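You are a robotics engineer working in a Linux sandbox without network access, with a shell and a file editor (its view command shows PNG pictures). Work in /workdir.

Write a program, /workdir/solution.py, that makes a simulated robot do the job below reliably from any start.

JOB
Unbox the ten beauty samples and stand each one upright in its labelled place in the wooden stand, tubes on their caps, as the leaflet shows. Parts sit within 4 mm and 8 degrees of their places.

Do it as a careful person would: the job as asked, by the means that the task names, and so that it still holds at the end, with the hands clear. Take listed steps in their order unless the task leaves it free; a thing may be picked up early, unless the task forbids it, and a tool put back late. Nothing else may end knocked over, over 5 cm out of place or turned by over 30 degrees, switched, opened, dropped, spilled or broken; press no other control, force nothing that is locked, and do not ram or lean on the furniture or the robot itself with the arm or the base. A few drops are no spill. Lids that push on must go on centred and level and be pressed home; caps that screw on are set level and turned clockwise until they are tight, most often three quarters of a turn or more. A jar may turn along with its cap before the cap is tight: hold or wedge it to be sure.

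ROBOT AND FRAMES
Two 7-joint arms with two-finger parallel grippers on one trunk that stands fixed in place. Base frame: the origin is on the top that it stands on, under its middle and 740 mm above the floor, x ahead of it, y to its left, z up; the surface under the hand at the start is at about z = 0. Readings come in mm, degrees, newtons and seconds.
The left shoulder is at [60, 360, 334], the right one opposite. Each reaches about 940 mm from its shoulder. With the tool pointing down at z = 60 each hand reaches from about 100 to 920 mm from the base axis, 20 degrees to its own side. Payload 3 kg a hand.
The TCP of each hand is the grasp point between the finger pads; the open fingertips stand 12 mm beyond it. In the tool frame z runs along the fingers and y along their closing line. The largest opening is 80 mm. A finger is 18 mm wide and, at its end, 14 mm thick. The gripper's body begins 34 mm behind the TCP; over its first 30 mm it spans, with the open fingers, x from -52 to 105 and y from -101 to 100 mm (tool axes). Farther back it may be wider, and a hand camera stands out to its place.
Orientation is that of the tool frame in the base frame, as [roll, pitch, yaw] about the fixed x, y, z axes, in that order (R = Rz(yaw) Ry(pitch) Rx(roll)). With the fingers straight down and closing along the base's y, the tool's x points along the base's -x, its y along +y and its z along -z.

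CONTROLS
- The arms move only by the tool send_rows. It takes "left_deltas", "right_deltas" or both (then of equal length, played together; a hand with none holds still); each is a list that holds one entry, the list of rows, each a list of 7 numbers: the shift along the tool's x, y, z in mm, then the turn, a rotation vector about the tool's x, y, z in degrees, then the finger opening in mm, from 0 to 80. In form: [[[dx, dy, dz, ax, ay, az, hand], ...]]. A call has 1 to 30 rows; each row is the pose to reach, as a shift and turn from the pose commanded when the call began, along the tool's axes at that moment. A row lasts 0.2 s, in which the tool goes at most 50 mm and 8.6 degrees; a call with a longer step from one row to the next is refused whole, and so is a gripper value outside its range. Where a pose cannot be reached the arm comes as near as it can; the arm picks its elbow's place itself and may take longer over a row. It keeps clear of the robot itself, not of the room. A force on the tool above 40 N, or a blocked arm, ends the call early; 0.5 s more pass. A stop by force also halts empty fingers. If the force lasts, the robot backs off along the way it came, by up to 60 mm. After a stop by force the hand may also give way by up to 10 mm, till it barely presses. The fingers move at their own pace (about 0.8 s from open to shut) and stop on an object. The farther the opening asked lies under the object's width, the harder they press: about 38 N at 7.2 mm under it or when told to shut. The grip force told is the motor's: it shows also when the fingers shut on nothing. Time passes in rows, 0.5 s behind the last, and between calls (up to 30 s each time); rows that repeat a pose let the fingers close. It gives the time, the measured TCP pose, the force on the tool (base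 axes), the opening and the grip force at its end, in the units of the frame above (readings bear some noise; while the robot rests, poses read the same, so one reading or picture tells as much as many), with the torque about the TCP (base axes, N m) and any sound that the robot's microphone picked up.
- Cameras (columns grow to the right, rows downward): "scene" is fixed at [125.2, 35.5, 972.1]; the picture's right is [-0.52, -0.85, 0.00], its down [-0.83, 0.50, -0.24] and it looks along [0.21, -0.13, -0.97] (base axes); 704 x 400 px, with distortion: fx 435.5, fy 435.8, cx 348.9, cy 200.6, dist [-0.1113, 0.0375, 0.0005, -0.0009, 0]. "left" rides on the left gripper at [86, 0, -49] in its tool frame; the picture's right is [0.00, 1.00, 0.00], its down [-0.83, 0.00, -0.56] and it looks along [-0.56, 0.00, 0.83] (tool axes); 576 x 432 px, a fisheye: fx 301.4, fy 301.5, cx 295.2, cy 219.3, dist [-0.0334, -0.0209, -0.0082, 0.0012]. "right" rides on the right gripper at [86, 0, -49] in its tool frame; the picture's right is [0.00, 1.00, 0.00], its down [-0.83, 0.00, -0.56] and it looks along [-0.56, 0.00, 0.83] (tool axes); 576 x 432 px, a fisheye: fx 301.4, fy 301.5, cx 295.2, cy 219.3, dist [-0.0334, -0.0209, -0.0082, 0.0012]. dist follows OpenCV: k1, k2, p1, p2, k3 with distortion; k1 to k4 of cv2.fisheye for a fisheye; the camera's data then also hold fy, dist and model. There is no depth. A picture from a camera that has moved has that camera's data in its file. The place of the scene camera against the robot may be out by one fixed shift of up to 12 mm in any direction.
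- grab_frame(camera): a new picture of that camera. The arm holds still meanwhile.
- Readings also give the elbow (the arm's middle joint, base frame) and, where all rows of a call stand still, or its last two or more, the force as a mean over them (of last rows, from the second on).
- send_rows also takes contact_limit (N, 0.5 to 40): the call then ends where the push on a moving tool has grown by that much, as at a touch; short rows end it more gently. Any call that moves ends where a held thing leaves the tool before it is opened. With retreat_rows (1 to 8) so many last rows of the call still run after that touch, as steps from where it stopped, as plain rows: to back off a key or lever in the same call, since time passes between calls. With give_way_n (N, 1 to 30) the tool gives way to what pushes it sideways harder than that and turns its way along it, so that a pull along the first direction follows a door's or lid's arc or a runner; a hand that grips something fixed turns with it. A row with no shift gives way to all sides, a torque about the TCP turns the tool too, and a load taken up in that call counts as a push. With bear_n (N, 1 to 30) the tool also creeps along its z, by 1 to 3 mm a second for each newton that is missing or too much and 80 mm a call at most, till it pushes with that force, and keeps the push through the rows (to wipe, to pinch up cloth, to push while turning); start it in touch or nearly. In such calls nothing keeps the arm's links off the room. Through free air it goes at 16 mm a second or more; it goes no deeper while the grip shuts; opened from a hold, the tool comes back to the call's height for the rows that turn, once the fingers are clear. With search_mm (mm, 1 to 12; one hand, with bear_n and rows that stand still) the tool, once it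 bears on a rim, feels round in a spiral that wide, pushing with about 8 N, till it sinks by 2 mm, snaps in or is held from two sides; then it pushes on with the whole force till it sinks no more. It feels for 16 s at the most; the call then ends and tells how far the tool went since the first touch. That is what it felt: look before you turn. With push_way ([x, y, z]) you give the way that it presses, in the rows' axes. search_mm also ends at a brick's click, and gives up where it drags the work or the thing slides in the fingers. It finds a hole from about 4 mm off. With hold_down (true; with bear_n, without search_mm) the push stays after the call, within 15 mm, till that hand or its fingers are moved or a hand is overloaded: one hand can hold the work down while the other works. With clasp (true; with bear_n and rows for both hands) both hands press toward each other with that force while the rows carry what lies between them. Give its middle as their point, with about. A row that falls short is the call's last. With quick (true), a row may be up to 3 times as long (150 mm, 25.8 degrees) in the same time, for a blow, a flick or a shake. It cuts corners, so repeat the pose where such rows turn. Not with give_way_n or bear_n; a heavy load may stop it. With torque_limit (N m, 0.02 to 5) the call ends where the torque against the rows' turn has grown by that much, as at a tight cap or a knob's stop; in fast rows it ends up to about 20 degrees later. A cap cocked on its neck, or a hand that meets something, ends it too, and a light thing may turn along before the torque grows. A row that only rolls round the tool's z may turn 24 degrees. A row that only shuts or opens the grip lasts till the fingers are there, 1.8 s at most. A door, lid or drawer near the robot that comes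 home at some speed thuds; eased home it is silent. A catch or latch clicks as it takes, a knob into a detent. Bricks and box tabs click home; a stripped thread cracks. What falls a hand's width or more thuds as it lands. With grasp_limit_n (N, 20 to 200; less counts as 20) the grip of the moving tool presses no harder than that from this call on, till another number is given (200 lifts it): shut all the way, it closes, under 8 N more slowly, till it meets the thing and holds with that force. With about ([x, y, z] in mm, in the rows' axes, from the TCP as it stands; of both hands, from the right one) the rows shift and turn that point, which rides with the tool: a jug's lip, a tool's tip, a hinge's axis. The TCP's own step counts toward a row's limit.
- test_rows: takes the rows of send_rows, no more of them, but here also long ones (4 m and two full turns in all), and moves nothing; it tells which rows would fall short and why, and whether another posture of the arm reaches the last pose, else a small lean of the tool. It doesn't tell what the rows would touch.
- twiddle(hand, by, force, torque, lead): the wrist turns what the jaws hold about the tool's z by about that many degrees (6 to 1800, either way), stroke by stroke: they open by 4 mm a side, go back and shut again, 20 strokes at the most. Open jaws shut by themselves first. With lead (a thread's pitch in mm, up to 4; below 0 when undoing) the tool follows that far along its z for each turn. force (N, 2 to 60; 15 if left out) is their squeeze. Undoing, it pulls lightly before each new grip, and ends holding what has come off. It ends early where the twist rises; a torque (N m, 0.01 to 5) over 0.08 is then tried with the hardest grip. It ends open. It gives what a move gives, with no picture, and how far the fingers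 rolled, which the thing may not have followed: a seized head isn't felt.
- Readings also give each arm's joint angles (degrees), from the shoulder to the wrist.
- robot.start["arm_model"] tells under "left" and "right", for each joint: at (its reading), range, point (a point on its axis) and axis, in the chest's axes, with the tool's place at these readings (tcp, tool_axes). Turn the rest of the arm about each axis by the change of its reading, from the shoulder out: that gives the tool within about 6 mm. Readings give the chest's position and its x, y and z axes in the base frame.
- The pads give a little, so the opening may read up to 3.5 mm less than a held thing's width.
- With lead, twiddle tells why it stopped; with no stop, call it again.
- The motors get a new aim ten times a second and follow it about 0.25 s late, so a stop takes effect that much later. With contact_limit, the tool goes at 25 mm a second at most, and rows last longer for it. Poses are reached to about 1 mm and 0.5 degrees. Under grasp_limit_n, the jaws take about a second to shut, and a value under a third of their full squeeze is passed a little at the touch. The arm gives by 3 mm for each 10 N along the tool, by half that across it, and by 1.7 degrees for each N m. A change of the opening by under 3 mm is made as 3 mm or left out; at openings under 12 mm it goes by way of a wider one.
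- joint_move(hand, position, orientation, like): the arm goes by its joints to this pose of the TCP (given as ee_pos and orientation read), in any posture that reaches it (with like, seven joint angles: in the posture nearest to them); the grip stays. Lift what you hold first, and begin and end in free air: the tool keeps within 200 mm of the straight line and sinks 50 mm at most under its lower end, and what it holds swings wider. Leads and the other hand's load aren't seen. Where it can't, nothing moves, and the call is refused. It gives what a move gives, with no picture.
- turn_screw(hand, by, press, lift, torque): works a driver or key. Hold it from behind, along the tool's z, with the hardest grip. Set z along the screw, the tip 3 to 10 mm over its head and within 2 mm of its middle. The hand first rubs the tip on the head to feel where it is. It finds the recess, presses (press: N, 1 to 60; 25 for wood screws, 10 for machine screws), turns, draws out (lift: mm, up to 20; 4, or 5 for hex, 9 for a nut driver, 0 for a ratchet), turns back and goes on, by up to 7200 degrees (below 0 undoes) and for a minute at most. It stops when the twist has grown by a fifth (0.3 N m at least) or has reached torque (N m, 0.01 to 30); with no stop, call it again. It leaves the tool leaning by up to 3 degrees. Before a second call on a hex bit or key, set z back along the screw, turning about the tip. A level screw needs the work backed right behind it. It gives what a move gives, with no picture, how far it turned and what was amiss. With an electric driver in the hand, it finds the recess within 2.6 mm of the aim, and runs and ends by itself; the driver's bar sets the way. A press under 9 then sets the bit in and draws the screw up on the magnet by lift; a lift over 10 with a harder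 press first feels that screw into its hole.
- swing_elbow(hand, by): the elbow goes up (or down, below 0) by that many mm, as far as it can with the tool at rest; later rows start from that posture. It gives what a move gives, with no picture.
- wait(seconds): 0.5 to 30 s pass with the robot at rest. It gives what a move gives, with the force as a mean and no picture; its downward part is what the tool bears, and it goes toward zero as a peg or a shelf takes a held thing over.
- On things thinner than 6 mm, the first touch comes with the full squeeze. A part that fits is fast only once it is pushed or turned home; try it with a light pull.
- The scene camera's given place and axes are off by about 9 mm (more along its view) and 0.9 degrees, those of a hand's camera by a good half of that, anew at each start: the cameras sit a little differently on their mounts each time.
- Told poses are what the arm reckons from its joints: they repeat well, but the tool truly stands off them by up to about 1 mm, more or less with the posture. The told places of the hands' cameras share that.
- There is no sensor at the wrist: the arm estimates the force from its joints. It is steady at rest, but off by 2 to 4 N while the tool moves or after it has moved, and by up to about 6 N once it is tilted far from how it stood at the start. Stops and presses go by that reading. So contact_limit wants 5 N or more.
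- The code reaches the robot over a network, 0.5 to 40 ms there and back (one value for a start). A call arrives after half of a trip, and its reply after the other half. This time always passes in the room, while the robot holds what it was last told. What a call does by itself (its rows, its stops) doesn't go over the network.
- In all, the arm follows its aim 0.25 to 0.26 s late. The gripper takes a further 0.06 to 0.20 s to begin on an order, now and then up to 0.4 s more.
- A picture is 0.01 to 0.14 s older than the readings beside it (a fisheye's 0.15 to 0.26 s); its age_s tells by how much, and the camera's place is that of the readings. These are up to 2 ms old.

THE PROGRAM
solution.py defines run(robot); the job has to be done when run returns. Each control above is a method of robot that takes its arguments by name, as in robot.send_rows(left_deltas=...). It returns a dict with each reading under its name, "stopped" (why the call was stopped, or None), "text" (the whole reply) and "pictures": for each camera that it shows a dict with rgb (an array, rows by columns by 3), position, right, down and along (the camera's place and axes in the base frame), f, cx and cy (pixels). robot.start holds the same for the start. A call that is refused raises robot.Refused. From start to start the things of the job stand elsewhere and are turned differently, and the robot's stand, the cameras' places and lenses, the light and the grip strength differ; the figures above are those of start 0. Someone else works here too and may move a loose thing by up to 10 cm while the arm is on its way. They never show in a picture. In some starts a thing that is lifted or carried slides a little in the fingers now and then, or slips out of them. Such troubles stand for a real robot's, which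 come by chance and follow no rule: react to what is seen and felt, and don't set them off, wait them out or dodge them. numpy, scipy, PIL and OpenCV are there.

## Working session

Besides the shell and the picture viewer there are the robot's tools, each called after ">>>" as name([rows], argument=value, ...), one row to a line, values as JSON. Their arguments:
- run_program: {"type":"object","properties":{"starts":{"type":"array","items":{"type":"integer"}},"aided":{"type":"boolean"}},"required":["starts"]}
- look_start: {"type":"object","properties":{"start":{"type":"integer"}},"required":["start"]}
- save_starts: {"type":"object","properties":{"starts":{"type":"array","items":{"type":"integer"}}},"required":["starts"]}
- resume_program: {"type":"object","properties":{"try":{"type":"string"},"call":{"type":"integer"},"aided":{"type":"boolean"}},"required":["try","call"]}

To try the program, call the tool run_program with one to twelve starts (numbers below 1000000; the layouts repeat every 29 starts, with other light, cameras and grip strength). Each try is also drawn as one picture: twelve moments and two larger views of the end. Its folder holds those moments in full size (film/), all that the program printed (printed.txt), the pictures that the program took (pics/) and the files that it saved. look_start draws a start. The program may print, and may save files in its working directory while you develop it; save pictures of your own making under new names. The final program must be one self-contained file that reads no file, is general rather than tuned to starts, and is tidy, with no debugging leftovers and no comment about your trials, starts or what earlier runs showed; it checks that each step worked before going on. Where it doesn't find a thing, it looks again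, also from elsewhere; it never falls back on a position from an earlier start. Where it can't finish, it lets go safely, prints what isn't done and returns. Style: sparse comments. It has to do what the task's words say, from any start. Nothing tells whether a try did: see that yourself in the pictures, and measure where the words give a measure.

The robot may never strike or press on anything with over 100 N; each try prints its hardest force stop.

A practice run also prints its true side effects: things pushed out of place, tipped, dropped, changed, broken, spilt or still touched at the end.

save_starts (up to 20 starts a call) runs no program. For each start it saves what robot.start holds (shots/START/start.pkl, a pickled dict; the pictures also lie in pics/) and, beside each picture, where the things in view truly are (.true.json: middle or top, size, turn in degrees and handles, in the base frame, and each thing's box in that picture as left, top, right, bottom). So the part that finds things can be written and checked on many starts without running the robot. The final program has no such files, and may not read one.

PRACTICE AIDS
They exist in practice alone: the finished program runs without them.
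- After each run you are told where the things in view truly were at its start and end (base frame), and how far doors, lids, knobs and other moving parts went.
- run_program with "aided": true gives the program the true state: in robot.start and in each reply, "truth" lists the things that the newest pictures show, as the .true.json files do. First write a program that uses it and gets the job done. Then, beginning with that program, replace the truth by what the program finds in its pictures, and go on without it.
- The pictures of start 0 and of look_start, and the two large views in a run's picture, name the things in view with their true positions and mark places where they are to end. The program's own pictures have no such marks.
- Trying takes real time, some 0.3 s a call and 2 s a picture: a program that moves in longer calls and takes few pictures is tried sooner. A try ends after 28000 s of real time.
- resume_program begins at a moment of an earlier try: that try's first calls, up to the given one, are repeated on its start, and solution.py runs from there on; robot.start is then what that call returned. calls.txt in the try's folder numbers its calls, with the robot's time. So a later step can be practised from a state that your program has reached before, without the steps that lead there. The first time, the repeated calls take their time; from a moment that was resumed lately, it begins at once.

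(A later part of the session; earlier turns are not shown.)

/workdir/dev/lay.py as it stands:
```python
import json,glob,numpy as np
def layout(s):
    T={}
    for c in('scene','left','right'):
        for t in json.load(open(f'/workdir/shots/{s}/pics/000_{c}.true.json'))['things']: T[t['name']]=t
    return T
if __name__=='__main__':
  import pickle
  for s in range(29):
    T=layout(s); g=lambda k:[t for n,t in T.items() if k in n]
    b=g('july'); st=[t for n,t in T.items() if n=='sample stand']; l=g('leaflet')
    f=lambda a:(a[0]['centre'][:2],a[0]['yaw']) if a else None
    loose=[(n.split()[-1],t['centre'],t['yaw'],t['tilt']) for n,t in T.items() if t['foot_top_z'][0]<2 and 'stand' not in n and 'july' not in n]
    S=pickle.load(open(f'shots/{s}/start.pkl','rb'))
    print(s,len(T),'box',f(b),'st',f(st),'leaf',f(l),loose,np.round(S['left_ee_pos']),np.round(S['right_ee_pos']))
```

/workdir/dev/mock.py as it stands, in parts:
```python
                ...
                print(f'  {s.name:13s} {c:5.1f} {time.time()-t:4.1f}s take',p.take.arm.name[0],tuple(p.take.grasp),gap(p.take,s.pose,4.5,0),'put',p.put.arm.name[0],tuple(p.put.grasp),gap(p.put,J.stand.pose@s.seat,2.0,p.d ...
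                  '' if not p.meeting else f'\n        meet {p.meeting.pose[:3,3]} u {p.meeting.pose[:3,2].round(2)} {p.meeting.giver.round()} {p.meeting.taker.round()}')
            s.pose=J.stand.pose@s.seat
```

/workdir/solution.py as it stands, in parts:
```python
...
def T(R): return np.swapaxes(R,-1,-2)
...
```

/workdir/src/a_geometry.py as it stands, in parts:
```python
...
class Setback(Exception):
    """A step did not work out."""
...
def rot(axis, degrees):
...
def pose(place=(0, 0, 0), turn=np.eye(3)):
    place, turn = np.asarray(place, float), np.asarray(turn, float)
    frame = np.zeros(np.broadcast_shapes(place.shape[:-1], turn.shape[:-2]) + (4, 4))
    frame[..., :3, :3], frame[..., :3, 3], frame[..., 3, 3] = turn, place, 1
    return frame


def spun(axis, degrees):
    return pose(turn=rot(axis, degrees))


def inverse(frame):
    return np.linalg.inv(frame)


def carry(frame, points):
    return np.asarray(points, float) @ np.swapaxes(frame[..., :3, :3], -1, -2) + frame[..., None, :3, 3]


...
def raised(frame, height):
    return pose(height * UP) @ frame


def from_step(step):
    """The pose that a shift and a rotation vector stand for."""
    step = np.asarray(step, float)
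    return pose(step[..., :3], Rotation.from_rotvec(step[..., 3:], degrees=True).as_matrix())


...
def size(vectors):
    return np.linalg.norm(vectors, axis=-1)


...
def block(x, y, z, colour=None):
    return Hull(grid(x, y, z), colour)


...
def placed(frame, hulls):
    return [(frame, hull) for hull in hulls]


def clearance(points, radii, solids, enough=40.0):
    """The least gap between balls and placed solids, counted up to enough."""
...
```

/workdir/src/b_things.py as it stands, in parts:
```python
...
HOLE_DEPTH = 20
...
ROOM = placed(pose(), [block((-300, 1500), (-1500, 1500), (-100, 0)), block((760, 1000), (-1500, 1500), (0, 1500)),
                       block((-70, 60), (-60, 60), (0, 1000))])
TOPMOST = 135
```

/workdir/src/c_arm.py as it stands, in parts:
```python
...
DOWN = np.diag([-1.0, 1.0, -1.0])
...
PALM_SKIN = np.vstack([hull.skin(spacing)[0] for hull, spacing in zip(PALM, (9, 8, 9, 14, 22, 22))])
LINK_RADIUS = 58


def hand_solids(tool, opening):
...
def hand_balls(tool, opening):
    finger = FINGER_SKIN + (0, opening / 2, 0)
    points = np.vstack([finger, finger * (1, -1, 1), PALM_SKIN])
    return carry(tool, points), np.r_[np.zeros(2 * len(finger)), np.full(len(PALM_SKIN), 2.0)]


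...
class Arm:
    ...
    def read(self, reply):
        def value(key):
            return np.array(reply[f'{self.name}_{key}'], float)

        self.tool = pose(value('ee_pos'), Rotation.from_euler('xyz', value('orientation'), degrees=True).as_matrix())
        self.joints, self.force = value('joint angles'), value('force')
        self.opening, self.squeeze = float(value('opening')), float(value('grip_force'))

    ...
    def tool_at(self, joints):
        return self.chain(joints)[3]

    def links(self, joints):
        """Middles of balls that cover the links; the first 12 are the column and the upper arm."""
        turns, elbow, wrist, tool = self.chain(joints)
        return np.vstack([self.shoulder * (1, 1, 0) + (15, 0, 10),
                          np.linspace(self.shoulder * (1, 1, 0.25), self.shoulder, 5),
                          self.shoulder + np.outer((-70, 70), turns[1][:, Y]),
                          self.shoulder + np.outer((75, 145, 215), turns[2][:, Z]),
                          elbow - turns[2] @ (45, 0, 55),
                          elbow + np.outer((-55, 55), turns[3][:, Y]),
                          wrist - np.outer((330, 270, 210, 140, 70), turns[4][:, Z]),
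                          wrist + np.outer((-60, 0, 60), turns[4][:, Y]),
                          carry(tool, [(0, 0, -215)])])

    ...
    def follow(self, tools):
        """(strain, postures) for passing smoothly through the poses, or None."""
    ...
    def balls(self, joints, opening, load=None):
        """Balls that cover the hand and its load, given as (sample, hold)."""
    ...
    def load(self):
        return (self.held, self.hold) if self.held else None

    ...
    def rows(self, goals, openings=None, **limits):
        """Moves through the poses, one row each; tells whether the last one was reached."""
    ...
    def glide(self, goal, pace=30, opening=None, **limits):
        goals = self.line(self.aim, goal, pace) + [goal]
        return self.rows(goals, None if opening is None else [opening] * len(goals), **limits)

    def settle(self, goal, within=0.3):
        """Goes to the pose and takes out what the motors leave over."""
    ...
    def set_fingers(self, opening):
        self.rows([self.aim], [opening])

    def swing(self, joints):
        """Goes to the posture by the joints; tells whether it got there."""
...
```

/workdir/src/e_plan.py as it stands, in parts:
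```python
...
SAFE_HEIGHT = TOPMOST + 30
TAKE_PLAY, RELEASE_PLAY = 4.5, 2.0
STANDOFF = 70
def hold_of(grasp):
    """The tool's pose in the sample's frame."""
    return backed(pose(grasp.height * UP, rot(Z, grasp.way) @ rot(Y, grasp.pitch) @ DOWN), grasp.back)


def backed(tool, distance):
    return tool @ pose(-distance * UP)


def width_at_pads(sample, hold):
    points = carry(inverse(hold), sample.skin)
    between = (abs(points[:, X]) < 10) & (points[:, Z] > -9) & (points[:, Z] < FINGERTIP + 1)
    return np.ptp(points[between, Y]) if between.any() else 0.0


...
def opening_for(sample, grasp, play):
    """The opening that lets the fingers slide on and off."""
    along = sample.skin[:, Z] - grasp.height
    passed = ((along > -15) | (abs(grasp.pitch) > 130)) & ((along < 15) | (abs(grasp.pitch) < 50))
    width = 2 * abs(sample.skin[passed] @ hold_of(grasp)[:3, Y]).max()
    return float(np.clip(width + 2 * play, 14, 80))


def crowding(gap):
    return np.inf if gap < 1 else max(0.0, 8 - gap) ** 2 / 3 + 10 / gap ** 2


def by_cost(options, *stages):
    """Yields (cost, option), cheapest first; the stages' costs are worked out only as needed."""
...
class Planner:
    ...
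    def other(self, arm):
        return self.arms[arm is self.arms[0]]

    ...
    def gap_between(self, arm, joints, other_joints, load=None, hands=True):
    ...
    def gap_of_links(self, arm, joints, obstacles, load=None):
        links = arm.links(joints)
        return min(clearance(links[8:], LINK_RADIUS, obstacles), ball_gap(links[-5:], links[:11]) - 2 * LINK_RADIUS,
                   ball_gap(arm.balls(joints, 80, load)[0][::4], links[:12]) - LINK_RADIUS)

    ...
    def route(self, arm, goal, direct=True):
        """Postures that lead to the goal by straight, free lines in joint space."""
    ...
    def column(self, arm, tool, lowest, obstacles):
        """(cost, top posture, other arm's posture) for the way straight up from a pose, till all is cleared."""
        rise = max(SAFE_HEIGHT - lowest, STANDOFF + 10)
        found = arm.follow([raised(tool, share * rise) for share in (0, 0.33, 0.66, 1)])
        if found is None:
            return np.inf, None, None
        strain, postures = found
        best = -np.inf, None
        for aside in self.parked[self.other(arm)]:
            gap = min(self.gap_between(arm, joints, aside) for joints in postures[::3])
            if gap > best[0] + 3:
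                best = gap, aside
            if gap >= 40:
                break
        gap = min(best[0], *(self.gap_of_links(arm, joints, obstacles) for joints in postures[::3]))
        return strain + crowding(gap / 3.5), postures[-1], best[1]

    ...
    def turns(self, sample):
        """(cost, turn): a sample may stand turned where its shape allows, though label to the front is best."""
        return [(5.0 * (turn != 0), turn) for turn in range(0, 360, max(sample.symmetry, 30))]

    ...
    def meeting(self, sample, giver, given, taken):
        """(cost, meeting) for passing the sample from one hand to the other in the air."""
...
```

View /workdir/v/m.png

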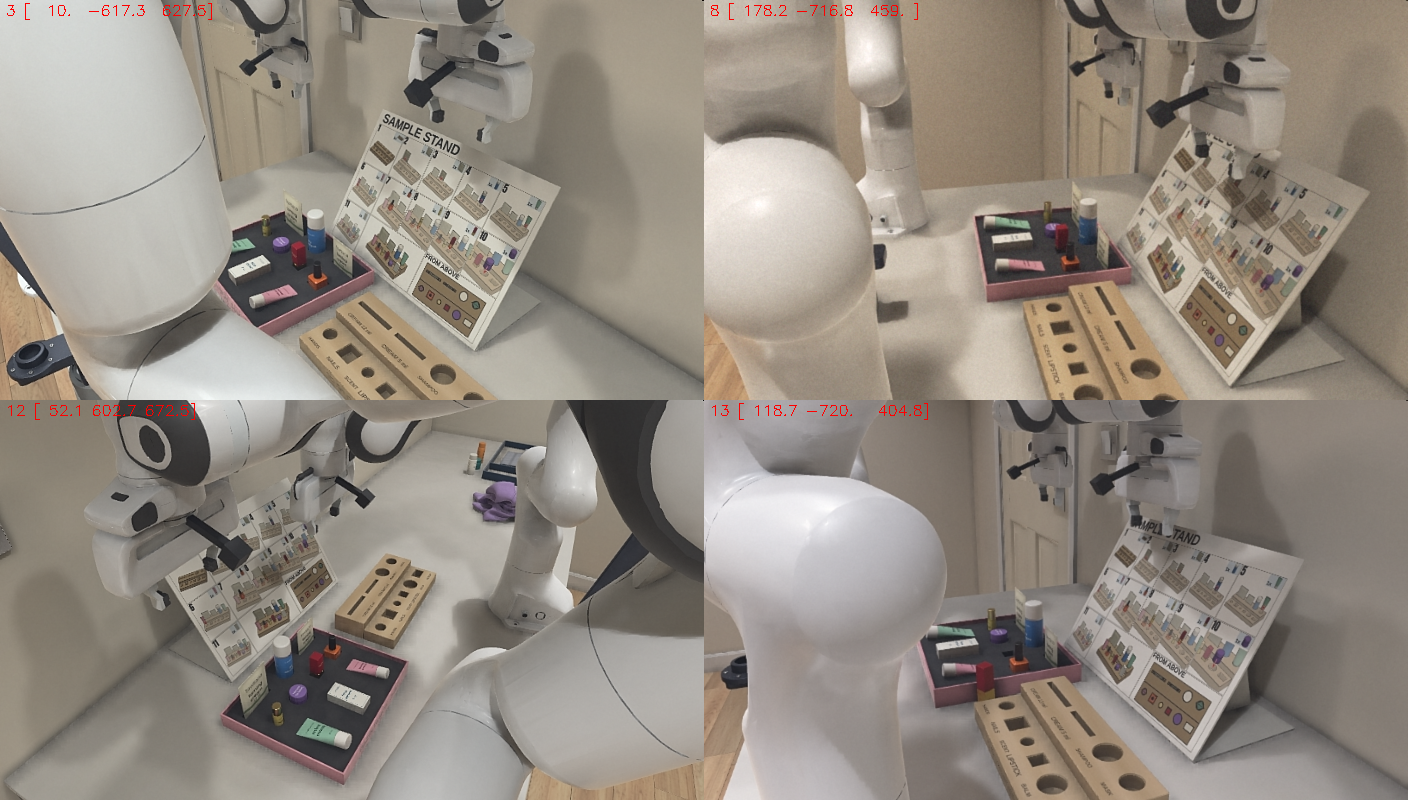

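```bash
cd /workdir/src && python3 - <<'E'
s=open('c_arm.py').read()
s=s.replace('''                          wrist - np.outer((330, 270, 210, 140, 70), turns[4][:, Z]),
                          wrist + np.outer((-60, 0, 60), turns[4][:, Y]),
''','''                          carry(pose(wrist, turns[4]), FOREARM * (1, -self.side, 1)),
''')
s=s.replace("LINK_RADIUS = 58\n","LINK_RADIUS = 58\nFOREARM = np.array([(0, 0, -330), (0, 0, -265), (0, 30, -205), (0, 60, -140), (0, 68, -70), (0, 70, 0), (0, 0, 0)])\n")
s=s.replace("links[-5:]","links[-4:]")
open('c_arm.py','w').write(s)
s=open('e_plan.py').read()
s=s.replace("links[-5:]","links[-4:]")
s=s.replace('''        rise = max(SAFE_HEIGHT - lowest, STANDOFF + 10)
        found = arm.follow([raised(tool, share * rise) for share in (0, 0.33, 0.66, 1)])
        if found is None:
            return np.inf, None, None
        strain, postures = found
''','''        for extra, rise in ((0, max(SAFE_HEIGHT - lowest, STANDOFF + 10)), (4, STANDOFF + 25)):
            if found := arm.follow([raised(tool, share * rise) for share in (0, 0.33, 0.66, 1)]):
                break
        else:
            return np.inf, None, None
        strain, postures = found
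''').replace("return strain + crowding(gap / 3.5)","return extra + strain + crowding(gap / 3.5)")
open('e_plan.py','w').write(s)
s=open('b_things.py').read()
s=s.replace("block((-70, 60), (-60, 60), (0, 1000))])","block((-150, 55), (-50, 65), (0, 200)), block((-300, 10), (-30, 45), (200, 700))])")
open('b_things.py','w').write(s)
s=open('../dev/mock.py').read()
s=s.replace("            s.pose=J.stand.pose@s.seat\n","            s.pose=J.stand.pose@s.seat@(ns['pose']((1.1,0,0),ns['rot'](1,2.5)) if s.thin else np.eye(4))\n")
s=s.replace("""                  '' if not p.meeting else f'\\n        meet {p.meeting.pose[:3,3]} u {p.meeting.pose[:3,2].round(2)} {p.meeting.giver.round()} {p.meeting.taker.round()}')""","""                  '') if c>float(sys.argv[2]) else None""")
open('../dev/mock.py','w').write(s)
E
cd ..; time python3 dev/mock.py "[0,1,2,4,14,15,18,19,20,26,27,28]" 13 | cut -c1-170
```

```text
245 1068
layout 0 [ 356. -270.]
  lip balm       15.3  5.8s take r (35, -12, 39, 0) 5.4 put r (35, -12, 39, 0) 2.8 turn 0 drop 11 [ -50   -6   37  159 -144  -22  100] 
layout 1 [ 306. -220.]
  lip balm       17.6  5.0s take l (30, 0, 36, 0) 4.0 put l (30, 0, 36, 0) 2.2 turn 0 drop 4 [ 64  31   9  94  -6  55 105] 
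layout 2 [ 356. -220.]
layout 4 [ 356. -170.]
layout 14 [ 306. -170.]
  lip balm       16.6  5.2s take r (35, -12, 39, 0) 5.4 put r (35, -12, 39, 0) 2.8 turn 0 drop 11 [  85  -15  -43  164  142  -19 -138] 
layout 15 [ 306. -320.]
  mask tube      15.7  1.5s take r (0, -90, 11, 2) 3.4 put l (270, -24, 88, 0) 5.7 turn 0 drop 11 [ 62  53  12  57  -1  48 -22] 
  lip balm       23.1  5.8s take r (35, -12, 42, 0) 8.4 put r (35, -12, 42, 0) 2.8 turn 0 drop 8 [ -47  -11   16  167 -143  -24   80] 
  serum carton   17.8  1.3s take l (0, -90, 11, 6) 4.0 put r (0, -12, 62, 0) 11.7 turn 0 drop 0 [  31  -25  -42  165  146  -26 -160] 
layout 18 [ 356. -120.]
  lip balm       13.1  5.5s take l (220, 24, 42, 0) 7.4 put l (220, 24, 42, 0) 3.4 turn 0 drop 8 [ 67  23   3 106 -27  63 -55] 
layout 19 [ 306. -270.]
  lip balm       15.8  5.4s take l (330, 0, 42, 0) 10.0 put l (330, 0, 42, 0) 2.2 turn 0 drop 0 [64 40 13 79 -9 62 48] 
layout 20 [ 356. -170.]
layout 26 [ 306. -120.]
  mask tube      36.3  2.6s take r (0, -70, 11, 8) 6.8 put l (270, 0, 88, 0) 18.0 turn 0 drop 0 [ 54  25  12  96  -6  59 -22] 
  lip balm       14.4  6.0s take l (340, 24, 42, 0) 7.4 put l (220, 24, 42, 0) 3.4 turn 240 drop 8 [ 67  21   8 109 -28  64 -50] 
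layout 27 [ 306. -170.]
  lip balm       16.6  5.6s take r (35, -12, 39, 0) 5.4 put r (35, -12, 39, 0) 2.8 turn 0 drop 11 [  85  -15  -42  164  142  -19 -138] 
layout 28 [ 306. -120.]
  mask tube      36.3  2.6s take r (0, -70, 11, 8) 6.8 put l (270, 0, 88, 0) 18.0 turn 0 drop 0 [ 54  25  12  96  -6  59 -22] 
  lip balm       14.4  5.1s take l (340, 24, 42, 0) 7.4 put l (220, 24, 42, 0) 3.4 turn 240 drop 8 [ 67  21   8 109 -28  64 -50] 
real	2m38.325s
user	2m35.058s
sys	0m0.289s
```

```bash
cd /workdir/src && cat > f_moves.py <<'E'


# ---------------------------------------------------------------- getting about

CAMERA_PLACE, CAMERA_DIP = np.array([86.0, 0.0, -49.0]), 55.8


class Lost(Setback):
    """A sample is not where it was thought to be."""


def hops(arm, start, goal):
    """Splits a line in joint space so that the tool keeps near a straight line in each piece."""
    places = np.array([arm.tool_at(joints)[:3, 3] for joints in np.linspace(start, goal, 9)])
    stray = size(places - np.linspace(places[0], places[-1], 9)).max()
    if stray < 120 and places[:, Z].min() > min(places[0, Z], places[-1, Z]) - 30:
        return [goal]
    return hops(arm, start, (start + goal) / 2) + hops(arm, (start + goal) / 2, goal)


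class Mover(Planner):
    def check_grip(self, arm):
        if arm.held and arm.opening < 0.4:
            sample, arm.held = arm.held, None
            sample.pose = None
            raise Lost(f'the {sample.name} left the fingers')

    def travel(self, arm, goal):
        for attempt in range(4):
            if abs(arm.joints - goal).max() < 4 and size(arm.tool[:3, 3] - arm.tool_at(goal)[:3, 3]) < 4:
                return
            path = [arm.joints] + self.route(arm, goal, direct=attempt == 0)
            arrived = all(arm.swing(joints) for pair in zip(path, path[1:]) for joints in hops(arm, *pair))
            self.check_grip(arm)
            if arrived:
                return
        raise Setback(f'the {arm.name} arm did not get there')

    def arrive(self, reach):
        self.travel(self.other(reach.arm), reach.aside)
        self.travel(reach.arm, reach.top)

    def go(self, arm, goal, **how):
        reached = arm.glide(goal, **how)
        self.check_grip(arm)
        if not reached:
            raise Setback(f'the {arm.name} hand stopped short')

    def rise(self, arm, height=SAFE_HEIGHT):
        """Lifts the hand and its load straight up, gently at first, as far toward the height as it goes."""
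        lowest = arm.balls(arm.joints, arm.opening, arm.load())[0][:, Z].min()
        for rise in np.arange(height - lowest, 5, -20):
            goal = raised(arm.aim, rise)
            if len(arm.postures(goal)):
                clear = raised(arm.aim, min(rise, 25))
                arm.rows(arm.line(arm.aim, clear, 7) + arm.line(clear, goal, 30))
                break
        self.check_grip(arm)

    def park(self, arm):
        self.travel(arm, self.parked[arm][0])

    def face(self, target, distance, bearing=0, dip=65, arms=None):
        """Brings a hand's camera to look at the target, from as near the given side as it can."""
        obstacles = self.obstacles()
        options = []
        for arm, swerve, steeper in itertools.product(arms or self.arms, range(-90, 91, 15), (0, -15, 15)):
            turn = rot(Z, bearing + swerve) @ rot(Y, dip + steeper - CAMERA_DIP) @ DOWN
            sight = rot(Z, bearing + swerve) @ rot(Y, dip + steeper) @ (distance, 0, 0)
            options.append((abs(swerve) / 10 + abs(steeper) / 10, (arm, pose(target - sight - turn @ CAMERA_PLACE, turn), [])))

        def posture(arm, tool, found):
            best = arm.follow([tool])
            if not best:
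                return np.inf
            found.append(best[1][0])
            gap = min(clearance(*hand_balls(tool, 80), obstacles), self.gap_of_links(arm, found[0], obstacles),
                      self.gap_between(arm, found[0], self.parked[self.other(arm)][0]))
            return best[0] if gap > 30 else np.inf

        for _, (arm, _, (joints,)) in by_cost(options, posture):
            if self.gap_between(arm, joints, self.other(arm).joints) < 40:
                self.park(self.other(arm))
            try:
                self.travel(arm, joints)
            except Setback:
                self.park(self.other(arm))
                self.travel(arm, joints)
            return arm
        raise Setback('no place to look from')
E
cat > h_job.py <<'E'


# ---------------------------------------------------------------- the job

HOVER = 14
LEAN = pose((1.3, 0, 0), rot(Y, 2.5))


class Job(Watcher):
    def grip(self, arm, sample, goal):
        """Closes the fingers on a sample; the hand is expected at the goal."""
        hold = inverse(sample.pose) @ goal
        arm.set_fingers(0)
        if arm.opening < 0.4 or abs(arm.opening + 1.3 - width_at_pads(sample, hold)) > 4:
            raise Lost(f'the fingers missed the {sample.name}')
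        arm.held, arm.hold = sample, hold

    def take(self, sample, reach):
        arm, hold = reach.arm, hold_of(reach.grasp)
        self.arrive(reach)
        self.go(arm, raised(sample.pose @ hold, STANDOFF), opening=opening_for(sample, reach.grasp, TAKE_PLAY))
        self.sight(arm, sample)
        goal = sample.pose @ hold
        near = raised(goal, 35)
        arm.settle(near, 0.5)
        self.go(arm, arm.aim @ inverse(near) @ goal, pace=5, contact_limit=8)
        self.grip(arm, sample, goal)
        self.rise(arm)

    def hand_over(self, sample, plan):
        giver, taker = plan.take.arm, plan.put.arm
        taken = plan.put.grasp._replace(way=(plan.put.grasp.way - plan.turn) % 360)
        self.travel(giver, plan.meeting.giver)
        self.travel(taker, plan.meeting.taker)
        taker.set_fingers(opening_for(sample, taken, TAKE_PLAY))
        self.sight_held(taker, giver)
        goal = sample.pose @ hold_of(taken)
        near = backed(goal, 45)
        taker.settle(near, 0.5)
        self.go(taker, taker.aim @ inverse(near) @ goal, pace=5, contact_limit=8)
        self.grip(taker, sample, goal)
        giver.held = None
        giver.set_fingers(opening_for(sample, plan.take.grasp, TAKE_PLAY))
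        giver.glide(backed(giver.aim, STANDOFF), pace=15)
        self.check_grip(taker)

    def seat_of(self, sample, turn):
        return self.stand.pose @ sample.seat @ (LEAN if sample.thin else np.eye(4)) @ spun(Z, turn)

    def insert(self, arm, goal):
        """Lowers the held sample from just over the rim; tells whether it went in."""
        depth = arm.tool[Z, 3] - goal[Z, 3]
        steps = [*np.arange(1.5, min(depth, 10), 1.5), *np.arange(12, depth - 1, 3), depth, depth]
        arm.rows([raised(arm.aim, -step) for step in steps], contact_limit=6)
        self.check_grip(arm)
        return arm.tool[Z, 3] - goal[Z, 3] < 2.5

    def put(self, sample, plan):
        arm = plan.put.arm
        self.arrive(plan.put)
        for attempt in range(4):
            self.go(arm, raised(self.seat_of(sample, plan.turn) @ arm.hold, HOLE_DEPTH + HOVER))
            self.align(arm)
            goal = self.seat_of(sample, plan.turn) @ arm.hold
            arm.settle(raised(goal, HOLE_DEPTH + 4))
            if self.insert(arm, raised(goal, plan.drop - 0.5)):
                break
        else:
            raise Setback(f'the {sample.name} did not go in')
        arm.held, sample.pose = None, self.seat_of(sample, plan.turn)
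        arm.set_fingers(opening_for(sample, plan.put.grasp, RELEASE_PLAY))
        self.rise(arm)
        self.inspect(arm, sample)

    def bring(self, sample):
        plan = self.plan(sample)
        self.take(sample, plan.take)
        if plan.meeting:
            self.hand_over(sample, plan)
        self.put(sample, plan)

    def run(self):
        self.survey()
        for sample in self.samples:
            self.bring(sample)
        for arm in self.arms:
            self.park(arm)


def run(robot):
    Job(robot).run()
E
cat > ../dev/aided_eyes.py <<'E'


KEYS=['large','small','shampoo','mask','hand cream','polish','vial','lipstick','balm','serum']
def tpose(t):
    R=rot(2,t['yaw']+90)@rot(1,t['tilt'] if t['tilt']>30 else 0)
    return pose(np.array(t['centre'])-R[:,2]*t['size'][2]/2,R)
class Watcher(Mover):
    def snap(self,arm,tag):
        self.robot.tag=tag; self.robot.extra=dict(hold=arm.hold,held=arm.held and arm.held.name,stand=self.stand.pose,box=self.box.pose,poses={s.name:s.pose for s in self.samples})
        r=self.robot.grab_frame(camera=arm.name); return {t['name']:t for t in r.get('truth',[])}
    def absorb(self,T,only=None):
        for n,t in T.items():
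            if n=='sample stand': self.stand.pose=tpose(t)
            elif 'july' in n: self.box.pose=tpose(t)
            elif 'leaflet' in n: self.leaflet.pose=pose(t['centre'][:2]+[0],rot(2,t['yaw']+90))@pose((-96.5,0,0),rot(1,27))
            for k,s in zip(KEYS,self.samples):
                if k in n and not any(a.held is s for a in self.arms) and not s.done:
                    p=tpose(t)
                    if s.pose is not None and size(p[:3,3]-s.pose[:3,3])>3: print('MOVED',s.name,s.pose[:3,3].round(),t)
                    s.pose=p
    def survey(self):
        keep=self.room
        for arm in self.arms:
            arm.glide(raised(arm.aim,max(0,360-arm.aim[2,3])))
        self.room=keep+placed(pose(),[block((100,800),(-900,900),(0,140)),block((480,800),(-900,900),(0,270))])
        for y,arm in ((-330,0),(330,1),(-80,0),(100,1)):
            arm=self.arms[arm]; self.face(np.array([380,y,0.]),380,0,70,[arm]); arm.glide(arm.aim); self.absorb(self.snap(arm,'survey'))
        self.room=keep
        for arm in self.arms[::-1]:
            for b,o in ((0,80),(arm.side*-60,0),(arm.side*-30,80)):
                self.face(self.stand.pose[:3,3]+(0,0,30),250,b,65,[arm]); arm.glide(arm.aim,opening=o); arm.glide(arm.aim); self.absorb(self.snap(arm,'stand'))
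        for b in (30,-30):
            arm=self.face(self.box.pose[:3,3]+(20,0,30),290,b,60); arm.glide(arm.aim); self.absorb(self.snap(arm,'box'))
    def sight(self,arm,sample):
        self.absorb(self.snap(arm,'pre '+sample.name))
    def sight_held(self,taker,giver):
        self.snap(giver,'give '+giver.held.name); T=self.snap(taker,'meet '+giver.held.name)
        giver.held.pose=giver.tool@inverse(giver.hold)
        print('  meet',carry(giver.held.pose,[(0,0,giver.held.length/2)]).round(1),[t['centre'] for n,t in T.items() if KEYS[self.samples.index(giver.held)] in n])
    def align(self,arm):
        s=arm.held; T=self.snap(arm,'hover '+s.name); self.absorb(T)
        t=[t for n,t in T.items() if KEYS[self.samples.index(s)] in n][0]
        P=arm.tool@inverse(arm.hold); d=np.array(t['centre'])-carry(P,[(0,0,s.length/2)])[0]
        print('  hover',s.name,d.round(1),t['tilt'],t['yaw'])
        if size(d)>1.6: arm.hold=inverse(pose(d)@P)@arm.tool
    def inspect(self,arm,sample):
        sample.done=True; T=self.snap(arm,'after '+sample.name)
        for n,t in T.items():
            if KEYS[self.samples.index(sample)] in n: print('  after',sample.name,(np.array(t['centre'])-carry(self.stand.pose@sample.seat,[(0,0,sample.length/2)])[0]).round(1),t['tilt'],t['yaw'])
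E
cat > ../dev/spy.py <<'E'


import pickle as _pk, traceback as _tb, time as _tm
class _Spy:
    def __init__(s,r):
        s.r=r; s.start=r.start; s.Refused=r.Refused; s.log=[]; s.calls=[]; s.tag=''; s.extra=None; s.last=r.start; s.txt=open('trace.txt','w'); s.n=0
    def __getattr__(s,name):
        def call(**kw):
            s.n+=1
            import inspect as _i
            who='<'.join(f.function for f in _i.stack()[1:7] if f.function not in('<genexpr>','run','call','<module>'))
            try: r=getattr(s.r,name)(**kw)
            except s.Refused as e:
                s.n-=1; print('REFUSED',who,kw.get('hand'),np.round(kw.get('like',0)),np.round(s.last.get(str(kw.get('hand'))+'_joint angles',0)),e); s.txt.write(f'REFUSED {name} {kw}\n'); raise
            st={k:v for k,v in r.items() if k not in('pictures','truth','text')}
            if name=='grab_frame':
                r2={k:v for k,v in r.items() if k!='text'}; r2['state']={k:v for k,v in s.last.items() if k not in('pictures','truth','text')}; r2['extra']=s.extra; r2['call']=s.n
                s.log.append((s.tag or who,kw['camera'],r2)); s.txt.write(f'{s.n} PIC {len(s.log)-1} {s.tag} {who}\n'); s.tag=''
            elif name!='test_rows':
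                s.last=r; h=kw.get('hand') or ('left' if 'left_deltas' in kw else 'right')
                odd={k:v for k,v in st.items() if k not in s.start and 'mean' not in k and 'allow' not in k}
                line=f"{s.n} t{r['t']} {name[:4]} {h[0]} {who} p{np.round(r[h+'_ee_pos'],1)} q{np.round(r[h+'_joint angles']).astype(int)} F{r[h+'_force']} op{r[h+'_opening']} {r['stopped'] or ''} {odd or ''}"
                if 'like' in kw: line+=f" dq{abs(np.array(kw['like'])-r[h+'_joint angles']).max():.0f}"
                s.txt.write(line+'\n'); s.txt.flush(); s.calls.append((s.n,name,kw,st))
                if r['stopped'] or odd: print(line[:330])
            return r
        return call
_run=run
def run(robot):
    np.set_printoptions(precision=1,suppress=True,linewidth=200)
    s=_Spy(robot); t0=_tm.time()
    try: _run(s)
    except Exception: _tb.print_exc(limit=-4)
    finally:
        _pk.dump(s.log,open('log.pkl','wb')); _pk.dump((robot.start,s.calls),open('calls.pkl','wb')); print('real',round(_tm.time()-t0),'cpu',round(_tm.process_time()),'calls',s.n,'pics',len(s.log),'t',s.last['t'])
E
cd ..; cat src/a_geometry.py src/b_things.py src/c_arm.py src/e_plan.py src/f_moves.py dev/aided_eyes.py src/h_job.py dev/spy.py > solution.py; python3 -c "import solution"
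```

```text
(no output)
```

>>> run_program(starts=[2], aided=true)

```text
start 2: the program ran to its end; ended at 268 s after 187 calls; force stops 0; side effects: none; picture: runs/010_start2/film.png
truly, at the start (base frame, mm): large taming cream sachet middle [446.0, 210.0, 54.0], turned -90.0 degrees; small taming cream sachet middle [446.0, 30.0, 44.0], turned -90.0 degrees; dry shampoo can middle [444.0, 117.0, 57.0], turned -90.0 degrees; mint mask tube middle [295.0, 215.0, 33.0], turned -90.0 degrees; mini hand cream tube middle [294.0, 37.0, 32.0], turned -90.0 degrees; square polish bottle middle [384.0, 25.0, 38.0], turned -90.0 degrees; scent vial middle [386.0, 225.0, 36.0], turned -90.0 degrees; square lipstick middle [384.0, 90.0, 39.0], turned -90.0 degrees; lip balm pot middle [384.0, 160.0, 23.0], turned -90.0 degrees; serum carton middle [293.0, 125.0, 34.0], turned -90.0 degrees; sample stand leaflet middle [612.0, -66.0, 133.0], turned -90.0 degrees; open july box middle [356.0, 125.0, 17.0], turned -90.0 degrees; sample stand middle [356.0, -220.0, 23.0], turned -90.0 degrees
truly, at the end (base frame, mm): large taming cream sachet middle [400.0, -123.0, 76.0], turned -90.0 degrees; small taming cream sachet middle [403.0, -207.0, 66.0], turned -90.0 degrees; dry shampoo can middle [402.0, -279.0, 79.0], turned -90.0 degrees; mint mask tube middle [403.0, -338.0, 74.0], turned -90.0 degrees; mini hand cream tube middle [327.0, -97.0, 51.0], turned -93.0 degrees; square polish bottle middle [383.0, 26.0, 38.0], turned -90.0 degrees; scent vial middle [386.0, 225.0, 36.0], turned -90.0 degrees; square lipstick middle [384.0, 90.0, 39.0], turned -90.0 degrees; lip balm pot middle [384.0, 160.0, 23.0], turned -90.0 degrees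; serum carton middle [294.0, 125.0, 34.0], turned -90.0 degrees; open july box middle [356.0, 125.0, 17.0], turned -90.0 degrees; sample stand leaflet middle [612.0, -66.0, 133.0], turned -90.0 degrees; sample stand middle [356.0, -220.0, 23.0], turned -90.0 degrees
  hover large sachet [ 0.6 -0.8  0.1] 2 -90.0
67 t87.1 send r rows<insert<put<bring p[ 405.6 -121.4  114.4] q[ 34   5   0 151   4  27 -59] F[-0.2, 1.4, 2.7] op5.4 stopped in row 12 (right hand): the force on the tool changed by as much as was asked; the commanded pose now lies on the row's line, as far along as the tool got {'stopped in row 12 (right hand)': "the force on t
  after large sachet [-1.  -1.5  0. ] 0 -90.0
  hover small sachet [0.2 0.2 0.1] 2 -90.0
  after small sachet [2. 1. 0.] 3 -90.0
  hover shampoo can [-0.9 -0.2 -0.9] 0 -90.0
  after shampoo can [-0.4 -0.6  0. ] 0 -90.0
  meet [[419.9  36.1 331.1]] [[420.0, 36.0, 332.0]]
  hover mask tube [-1.2 -0.4 -1.4] 0 -90.0
  after mask tube [0.5 0.7 0.5] 0 -90.0
  meet [[420.6 -32.5 327.5]] [[421.0, -33.0, 328.0]]
  hover hand cream [1.1 0.2 0.5] 0 -93.0
173 t246.4 send r rows<insert<put<bring p[325.4 -96.2  76. ] q[ 45   7   0 160  -2  13  46] F[0.8, 1.6, 2.8] op29.6 stopped in row 12 (right hand): the force on the tool changed by as much as was asked; the commanded pose now lies on the row's line, as far along as the tool got {'stopped in row 12 (right hand)': "the force on th
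  after hand cream [ 1.  -0.5  0.5] 0 -93.0
187 t268.2 send l rows<rise<take<bring p[383.7  25.3 152.1] q[ 11   5  34 144  -6  32  80] F[1.3, 0.9, -0.7] op0.0 stopped in row 7 (left hand): the held thing left the tool; the commanded pose is now the measured one {'stopped in row 7 (left hand)': 'the held thing left the tool; the commanded pose is now the measured one'}
Traceback (most recent call last):
  File "solution.py", line 925, in bring
    self.take(sample, plan.take)
    ~~~~~~~~~^^^^^^^^^^^^^^^^^^^
  File "solution.py", line 876, in take
    self.rise(arm)
    ~~~~~~~~~^^^^^
  File "solution.py", line 767, in rise
    self.check_grip(arm)
    ~~~~~~~~~~~~~~~^^^^^
  File "solution.py", line 735, in check_grip
    raise Lost(f'the {sample.name} left the fingers')
<run_path>.Lost: the nail polish left the fingers
real 142 cpu 6 calls 187 pics 32 t 268.2
```

```bash
cd /workdir; cut -c1-150 runs/010_start2/trace.txt | sed -n '53,70p;96,125p;176,190p'
```

```text
53 t68.3 send r rows<glide<go<take<bring p[445.8 210.  161.8] q[ 45  36  13  93  -9  52 -29] F[0.7, 1.9, 1.5] op15.0  
54 PIC 12 pre large sachet snap<sight<take<bring
55 t69.8 send r rows<glide<settle<take<bring p[445.7 210.1 127.4] q[ 46  39  12  94 -10  48 -28] F[-0.1, 1.0, -0.5] op15.0  
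56 t70.8 send r rows<glide<settle<take<bring p[446.5 209.6 126.3] q[ 45  39  12  94 -10  48 -28] F[-0.1, 1.0, 0.0] op15.0  
57 t71.7 send r rows<glide<settle<take<bring p[445.4 209.7 127.3] q[ 45  39  12  94 -10  48 -28] F[0.4, 0.9, -0.7] op15.0  
58 t73.8 send r rows<glide<go<take<bring p[445.5 210.5  92.1] q[ 46  42  12  94 -11  45 -28] F[0.3, 0.7, 1.0] op15.0  
59 t74.9 send r rows<set_fingers<grip<take<bring p[445.5 210.5  92.2] q[ 46  42  12  94 -11  45 -28] F[0.1, 0.5, 1.5] op5.4  
60 t77.3 send r rows<rise<take<bring p[445.9 209.9 253.2] q[ 44  29  15  90  -8  61 -29] F[-0.3, 0.2, -1.0] op5.4  
61 t79.7 join r swing<travel<arrive<put<bring p[ 400.7 -122.1  253.3] q[ 35 -16   0 149   0  47 -55] F[2.1, 1.6, 2.1] op5.4   dq0
62 t81.2 send r rows<glide<go<put<bring p[ 405.9 -121.3  147.9] q[ 35  -1   0 151   3  31 -58] F[1.0, 1.5, -0.2] op5.4  
63 PIC 13 hover large sachet snap<align<put<bring
64 t82.2 send r rows<glide<settle<put<bring p[ 405.8 -121.2  138.3] q[ 35   1   0 151   3  30 -58] F[1.4, 0.5, 1.6] op5.4  
65 t83.1 send r rows<glide<settle<put<bring p[ 406.7 -121.7  137.2] q[ 35   1   0 151   3  30 -58] F[0.7, 0.6, 1.3] op5.4  
66 t84.0 send r rows<glide<settle<put<bring p[ 405.8 -121.2  138.1] q[ 35   1   0 151   3  31 -59] F[0.9, 0.5, 0.6] op5.4  
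67 t87.1 send r rows<insert<put<bring p[ 405.6 -121.4  114.4] q[ 34   5   0 151   4  27 -59] F[-0.2, 1.4, 2.7] op5.4 stopped in row 12 (right hand): t
68 t88.5 send r rows<set_fingers<put<bring p[ 405.6 -121.4  114.4] q[ 34   5   0 151   4  27 -59] F[-0.2, 1.3, 1.8] op14.3  
69 t90.2 send r rows<rise<put<bring p[ 404.7 -121.9  178.3] q[ 34  -5   0 150   3  38 -58] F[0.4, -0.1, -0.7] op14.3  
70 PIC 14 after large sachet snap<inspect<put<bring
96 t125.4 send l rows<glide<settle<take<bring p[444.8 116.8 131. ] q[ 31   6   1 146   0  28 -43] F[-1.2, 0.8, 1.4] op43.9  
97 t126.3 send l rows<glide<settle<take<bring p[443.9 117.3 130.9] q[ 31   6   1 146   0  28 -43] F[-1.1, 0.6, 1.1] op43.9  
98 t128.4 send l rows<glide<go<take<bring p[443.8 117.3  96.4] q[ 31  12   1 146   0  22 -42] F[0.5, 2.4, -0.7] op43.9  
99 t129.4 send l rows<set_fingers<grip<take<bring p[443.8 117.3  96.4] q[ 31  12   1 146   0  22 -42] F[0.5, 2.4, -0.6] op33.3  
100 t132.4 send l rows<rise<take<bring p[443.9 116.5 257.3] q[ 30 -10   2 142   0  48 -43] F[-0.1, 2.2, -1.1] op33.3  
101 t135.0 join l swing<travel<arrive<put<bring p[ 402.2 -279.   257.1] q[ 55  36   9  78  -6  66 -10] F[-1.2, 2.3, -0.6] op33.3   dq1
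102 t136.5 send l rows<glide<go<put<bring p[ 402.8 -278.8  151.9] q[ 55  43   9  82  -7  55 -10] F[0.4, 1.0, 1.0] op33.3  
103 PIC 19 hover shampoo can snap<align<put<bring
104 t137.5 send l rows<glide<settle<put<bring p[ 402.4 -278.4  141.9] q[55 44  9 82 -7 54 -9] F[0.0, 1.5, 0.4] op33.3  
105 t140.4 send l rows<insert<put<bring p[ 402.8 -278.5  118.4] q[55 46  8 82 -8 52 -9] F[-0.7, 1.4, 3.3] op33.3  
106 t141.8 send l rows<set_fingers<put<bring p[ 402.8 -278.7  117.5] q[55 46  8 82 -8 52 -9] F[-0.7, 1.0, 1.1] op38.4  
107 t143.5 send l rows<rise<put<bring p[ 403.2 -278.9  176.4] q[ 55  41   9  82  -7  58 -10] F[-0.6, 1.4, -1.6] op38.4  
108 PIC 20 after shampoo can snap<inspect<put<bring
109 t146.7 join l swing<travel<arrive<take<bring p[524.7 196.4 356.1] q[ 15  -6   7 120  -5  74 -46] F[0.6, 0.4, 1.4] op38.4   dq7
110 t149.5 join l swing<travel<arrive<take<bring p[311.6 720.8 364.8] q[-57 -20   2 135   0  65 -45] F[0.0, -0.7, -1.1] op38.4   dq2
111 t152.6 join r swing<travel<arrive<take<bring p[ 588.8 -287.5  287.2] q[ -7   2  14 123   1  57  11] F[0.9, -0.5, 0.2] op13.9   dq5
112 t155.6 join r swing<travel<arrive<take<bring p[259.5 214.9 182.2] q[ 52  23  18 111   2  50  68] F[0.5, 0.4, 0.7] op13.9   dq1
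113 t156.9 send r rows<glide<go<take<bring p[260.1 214.8 110.6] q[ 53  31  17 112   0  42  68] F[1.2, -0.1, 0.1] op36.0  
114 PIC 21 pre mask tube snap<sight<take<bring
115 t158.4 send r rows<glide<settle<take<bring p[260.6 214.5  75.4] q[ 54  35  16 111  -1  39  68] F[-1.0, 0.1, 1.0] op36.0  
116 t159.4 send r rows<glide<settle<take<bring p[258.7 215.5  76.3] q[ 55  35  15 111  -1  39  68] F[-0.4, 0.6, 0.3] op36.0  
117 t160.3 send r rows<glide<settle<take<bring p[259.5 214.9  75.4] q[ 54  35  16 111  -1  39  68] F[-0.6, 0.7, 0.3] op36.0  
118 t163.2 send r rows<glide<go<take<bring p[258.4 214.8  40.4] q[ 55  39  15 110  -1  35  68] F[2.8, -0.5, 2.2] op36.0  
119 t164.1 send r rows<set_fingers<grip<take<bring p[258.4 214.7  40.2] q[ 55  39  15 110  -1  35  68] F[2.7, -0.5, 1.8] op25.5  
120 t166.2 send r rows<rise<take<bring p[258.5 214.7 182.4] q[ 52  23  18 111   2  50  68] F[0.0, 1.3, -1.8] op25.5  
121 t170.8 join r swing<travel<hand_over<bring p[419.8   6.9 309.2] q[ 34 -12   7 142  60  36 -95] F[1.1, 0.6, 0.9] op25.5   dq2
122 t172.9 join l swing<travel<hand_over<bring p[487.6 423.1 369.8] q[-15 -25  -2 142  28  60 -27] F[0.6, 0.5, 0.1] op38.4   dq1
123 t174.8 join l swing<travel<hand_over<bring p[420.1 111.5 393.9] q[ 26 -30  -4 148  56  55 -10] F[0.3, 1.8, -0.9] op38.4   dq0
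124 t175.7 send l rows<set_fingers<hand_over<bring p[420.1 111.6 393.9] q[ 26 -30  -4 148  56  55 -10] F[0.3, 1.9, -0.7] op22.4  
125 PIC 22 give mask tube snap<sight_held<hand_over<bring
176 PIC 30 after hand cream snap<inspect<put<bring
177 t251.9 join r swing<travel<arrive<take<bring p[ 478.8 -397.5  264.5] q[ -5 -17   0 148   0  49   0] F[0.8, 0.9, -0.9] op34.3   dq0
178 t254.2 join r swing<travel<arrive<take<bring p[ 312.2 -721.   364.7] q[-57 -20   1 135   0  65 -46] F[0.8, 0.5, -0.4] op34.3   dq2
179 t257.1 join l swing<travel<arrive<take<bring p[518.  397.7 293.1] q[-24 -13  19 138   3  54  13] F[-2.4, 2.1, -0.7] op31.6   dq1
180 t259.2 join l swing<travel<arrive<take<bring p[383.2  25.5 223. ] q[ 11  -6  35 142   5  43  73] F[1.7, 2.6, 0.0] op31.6   dq1
181 t260.7 send l rows<glide<go<take<bring p[383.3  25.4 132.4] q[ 11   9  34 144 -10  29  83] F[-1.0, 0.7, 0.7] op24.5  
182 PIC 31 pre nail polish snap<sight<take<bring
183 t262.3 send l rows<glide<settle<take<bring p[383.7  25.6  96.9] q[ 14  15  29 144 -18  24  89] F[0.4, -1.0, 1.0] op24.5  
184 t263.2 send l rows<glide<settle<take<bring p[384.3  25.1  96.7] q[ 14  15  29 143 -18  24  89] F[0.1, -0.3, 0.7] op24.5  
185 t265.3 send l rows<glide<go<take<bring p[384.2  24.9  62.3] q[ 18  21  24 142 -25  20  94] F[1.2, 1.3, 0.4] op24.5  
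186 t266.4 send l rows<set_fingers<grip<take<bring p[384.2  24.8  62.3] q[ 18  21  24 142 -25  20  94] F[1.4, 1.2, 0.6] op13.9  
187 t268.2 send l rows<rise<take<bring p[383.7  25.3 152.1] q[ 11   5  34 144  -6  32  80] F[1.3, 0.9, -0.7] op0.0 stopped in row 7 (left hand): the h
```

```bash
cd /workdir/dev; cat > servo.py <<'E'
from mock import *
ns=load('a_geometry'); globals().update(ns)
np.set_printoptions(precision=2,suppress=True,linewidth=200,floatmode='fixed',sign=' ')
st0,C=pickle.load(open(sys.argv[1]+'/calls.pkl','rb'))
def tool(r,h): return pose(r[h+'_ee_pos'],Rotation.from_euler('xyz',r[h+'_orientation'],degrees=True).as_matrix())
aim={h:tool(st0,h) for h in('left','right')}; q={h:np.array(st0[h+'_joint angles']) for h in aim}
for n,name,kw,r in C:
    h=kw.get('hand') or ('left' if 'left_deltas' in kw else 'right'); old=aim[h]
    if name=='joint_move': aim[h]=pose(kw['position'],Rotation.from_euler('xyz',kw['orientation'],degrees=True).as_matrix())
    else: aim[h]=old@from_step(kw[h+'_deltas'][0][-1][:6])
    T=tool(r,h); e=T[:3,3]-aim[h][:3,3]; w=Rotation.from_matrix(T[:3,:3]@aim[h][:3,:3].T).as_rotvec(degrees=True)
    q1=np.array(r[h+'_joint angles'])
    if eval(sys.argv[2]): print(n,name[:4],h[0],'step',aim[h][:3,3]-old[:3,3],'err',e,w,'dq',(q1-q[h]).round(1),'STOP' if r['stopped'] else '')
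    q[h]=q1
    if r['stopped']: aim[h]=T
E
python3 servo.py ../runs/010_start2 "52<n<70 or 93<n<120"
```

```text
53 send r step [  0.00   0.00 -91.00] err [-0.20  0.00 -0.20] [-0.10  0.10 -0.00] dq [ 0.40  6.60 -0.80  3.50 -2.00 -9.90  1.20] 
55 send r step [  0.00   0.00 -35.00] err [-0.30  0.10  0.40] [-0.10  0.10 -0.00] dq [ 0.30  3.10 -0.40  0.30 -0.80 -3.30  0.50] 
56 send r step [ 0.30 -0.10 -0.40] err [ 0.20 -0.30 -0.30] [-0.20  0.20 -0.00] dq [-0.10  0.10 -0.10  0.00  0.00 -0.10 -0.10] 
57 send r step [-0.50  0.40  0.70] err [-0.40 -0.60  0.00] [ 0.20  0.00 -0.00] dq [ 0.00 -0.30  0.10  0.60 -0.10 -0.70  0.10] 
58 send r step [  0.12   0.12 -35.00] err [-0.42  0.08 -0.20] [ 0.20  0.00 -0.00] dq [ 0.40  3.60 -0.60 -0.50 -0.80 -3.10  0.50] 
59 send r step [ 0.00  0.00  0.00] err [-0.42  0.08 -0.10] [ 0.20  0.10  0.00] dq [ 0.00  0.00  0.00  0.00  0.00  0.00  0.00] 
60 send r step [ -0.00   0.00 161.41] err [-0.02 -0.52 -0.51] [ 0.10  0.10 -0.00] dq [ -2.10 -13.20   3.00  -3.40   3.10  16.50  -1.80] 
61 join r step [ -44.92 -331.92   -0.71] err [-0.30 -0.60  0.30] [-0.10  0.00 -0.20] dq [ -8.80 -45.60 -14.70  58.80   7.80 -13.80 -25.30] 
62 send r step [   5.14    0.00 -105.08] err [-0.24  0.20 -0.02] [ 0.10 -0.20 -0.10] dq [ -0.10  15.60  -0.40   2.10   2.90 -15.90  -3.10] 
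64 send r step [  0.00   0.00 -10.00] err [-0.34  0.30  0.38] [ 0.10 -0.20 -0.10] dq [ 0.00  1.50  0.10  0.00  0.10 -1.60 -0.10] 
65 send r step [ 0.34 -0.30 -0.38] err [ 0.22  0.10 -0.33] [ 0.20 -0.30 -0.20] dq [-0.10  0.30 -0.10  0.00  0.00 -0.10 -0.10] 
66 send r step [-0.56  0.20  0.72] err [-0.12  0.40 -0.15] [ 0.10  0.20  0.20] dq [ 0.00  0.00  0.10 -0.40  0.30  1.10 -0.70] 
67 send r step [  0.00   0.00 -24.68] err [-0.32  0.20  0.83] [ 0.20  0.40  0.10] dq [-0.20  3.90  0.30  0.00  0.80 -3.90 -0.60] STOP
68 send r step [-0.00 -0.00  0.00] err [ 0.00  0.00  0.00] [-0.00  0.00  0.00] dq [ 0.00  0.00  0.00  0.00  0.00  0.00  0.00] 
69 send r step [-0.00 -0.00 63.70] err [-0.90 -0.50  0.20] [ 0.00 -0.10 -0.00] dq [ -0.40 -10.20   0.20  -0.60  -1.10  10.80   1.00] 
95 send l step [  0.00  -0.00 -35.00] err [-0.90  0.50 -0.30] [-0.10 -0.03  0.00] dq [-0.10  5.20  0.20  0.40 -0.10 -5.60  0.10] 
96 send l step [ 0.90 -0.50  0.30] err [-0.10  0.30 -0.30] [-0.19 -0.05  0.00] dq [ 0.00  0.20  0.00 -0.30  0.00  0.10  0.00] 
97 send l step [-0.80  0.20  0.00] err [-0.20  0.60 -0.40] [-0.29 -0.08  0.00] dq [ 0.00 -0.20  0.00  0.20  0.00 -0.10  0.00] 
98 send l step [ -0.03   0.12 -35.00] err [-0.27  0.48  0.10] [-0.29 -0.08  0.00] dq [-0.20  5.60  0.10 -0.20 -0.30 -5.30  0.20] 
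99 send l step [ 0.00  0.00  0.00] err [-0.27  0.48  0.10] [-0.29 -0.08  0.00] dq [ 0.00  0.00  0.00  0.00  0.00  0.00  0.00] 
100 send l step [   0.00    0.00  160.78] err [-0.17 -0.32  0.22] [-0.29 -0.08  0.00] dq [ -0.70 -21.60   0.90  -4.20   0.80  25.70  -0.50] 
101 join l step [ -41.67 -395.22   -0.08] err [-0.20 -0.60  0.10] [-0.17 -0.15 -0.10] dq [ 24.70  46.00   7.10 -63.90  -6.40  18.10  32.70] 
102 send l step [  -0.00   -0.00 -105.00] err [ 0.40 -0.40 -0.10] [-0.07 -0.12 -0.10] dq [ -0.10   7.00  -0.30   4.20  -1.40 -10.80   0.80] 
104 send l step [  0.00   0.00 -10.00] err [ 0.00  0.00 -0.10] [-0.07 -0.12 -0.10] dq [ 0.10  0.80 -0.10  0.20 -0.10 -1.00  0.10] 
105 send l step [  0.00   0.00 -24.40] err [ 0.40 -0.10  0.80] [-0.10 -0.03 -0.10] dq [ 0.00  2.20 -0.10 -0.10 -0.30 -2.10  0.10] 
106 send l step [ 0.00  0.00  0.00] err [ 0.40 -0.30 -0.10] [-0.10 -0.03 -0.10] dq [ 0.00  0.00  0.00  0.00  0.00 -0.10  0.00] 
107 send l step [  0.00   0.00  58.80] err [ 0.80 -0.50  0.00] [-0.07 -0.12 -0.10] dq [-0.50 -4.80  0.70 -0.60  0.50  5.50 -0.30] 
109 join l step [ 121.83  474.90  179.72] err [ 0.47 -0.10 -0.02] [-0.01 -0.08  0.24] dq [-40.10 -46.90  -2.60  38.50   2.20  15.90 -36.70] 
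110 join l step [-211.86  524.20    8.53] err [-0.77  0.10  0.16] [ 0.00  0.00  0.20] dq [-71.30 -14.30  -5.10  14.80   5.50  -8.50   1.00] 
111 join r step [277.02 433.34 -77.03] err [-0.58 -0.14 -0.42] [-0.07 -0.01 -0.22] dq [ 49.90  21.50  12.80 -11.80   0.70  -7.60  57.00] 
112 join r step [-330.12  502.36 -105.59] err [ 0.24 -0.10  0.17] [ 0.10  0.20 -0.02] dq [ 58.90  21.70   3.70 -12.20   0.90  -7.40  56.20] 
113 send r step [ -0.00  -0.00 -71.34] err [ 0.84 -0.20 -0.09] [ 0.10  0.20 -0.02] dq [ 1.00  7.40 -1.20  0.80 -1.80 -7.90  0.20] 
115 send r step [  0.00   0.00 -35.00] err [ 1.34 -0.50 -0.29] [ 0.10  0.20 -0.02] dq [ 0.70  4.10 -0.90 -0.50 -0.90 -3.50  0.10] 
116 send r step [-1.34  0.50  0.28] err [ 0.78 -0.00  0.34] [-0.10 -0.10  0.01] dq [ 0.60 -0.10 -0.30 -0.10 -0.50  0.10  0.70] 
117 send r step [ 0.56 -0.50 -0.62] err [ 1.02 -0.10  0.05] [-0.00  0.10 -0.00] dq [-0.50  0.10  0.30  0.00  0.50 -0.10 -0.60] 
118 send r step [ -0.06   0.06 -35.00] err [-0.02 -0.26  0.05] [-0.00  0.10 -0.00] dq [ 0.80  4.20 -0.80 -0.80 -0.80 -3.40  0.10] 
119 send r step [ 0.00 -0.00 -0.00] err [-0.02 -0.36 -0.15] [-0.00  0.10 -0.00] dq [ 0.00  0.00  0.00  0.00  0.00  0.00  0.00] 
```

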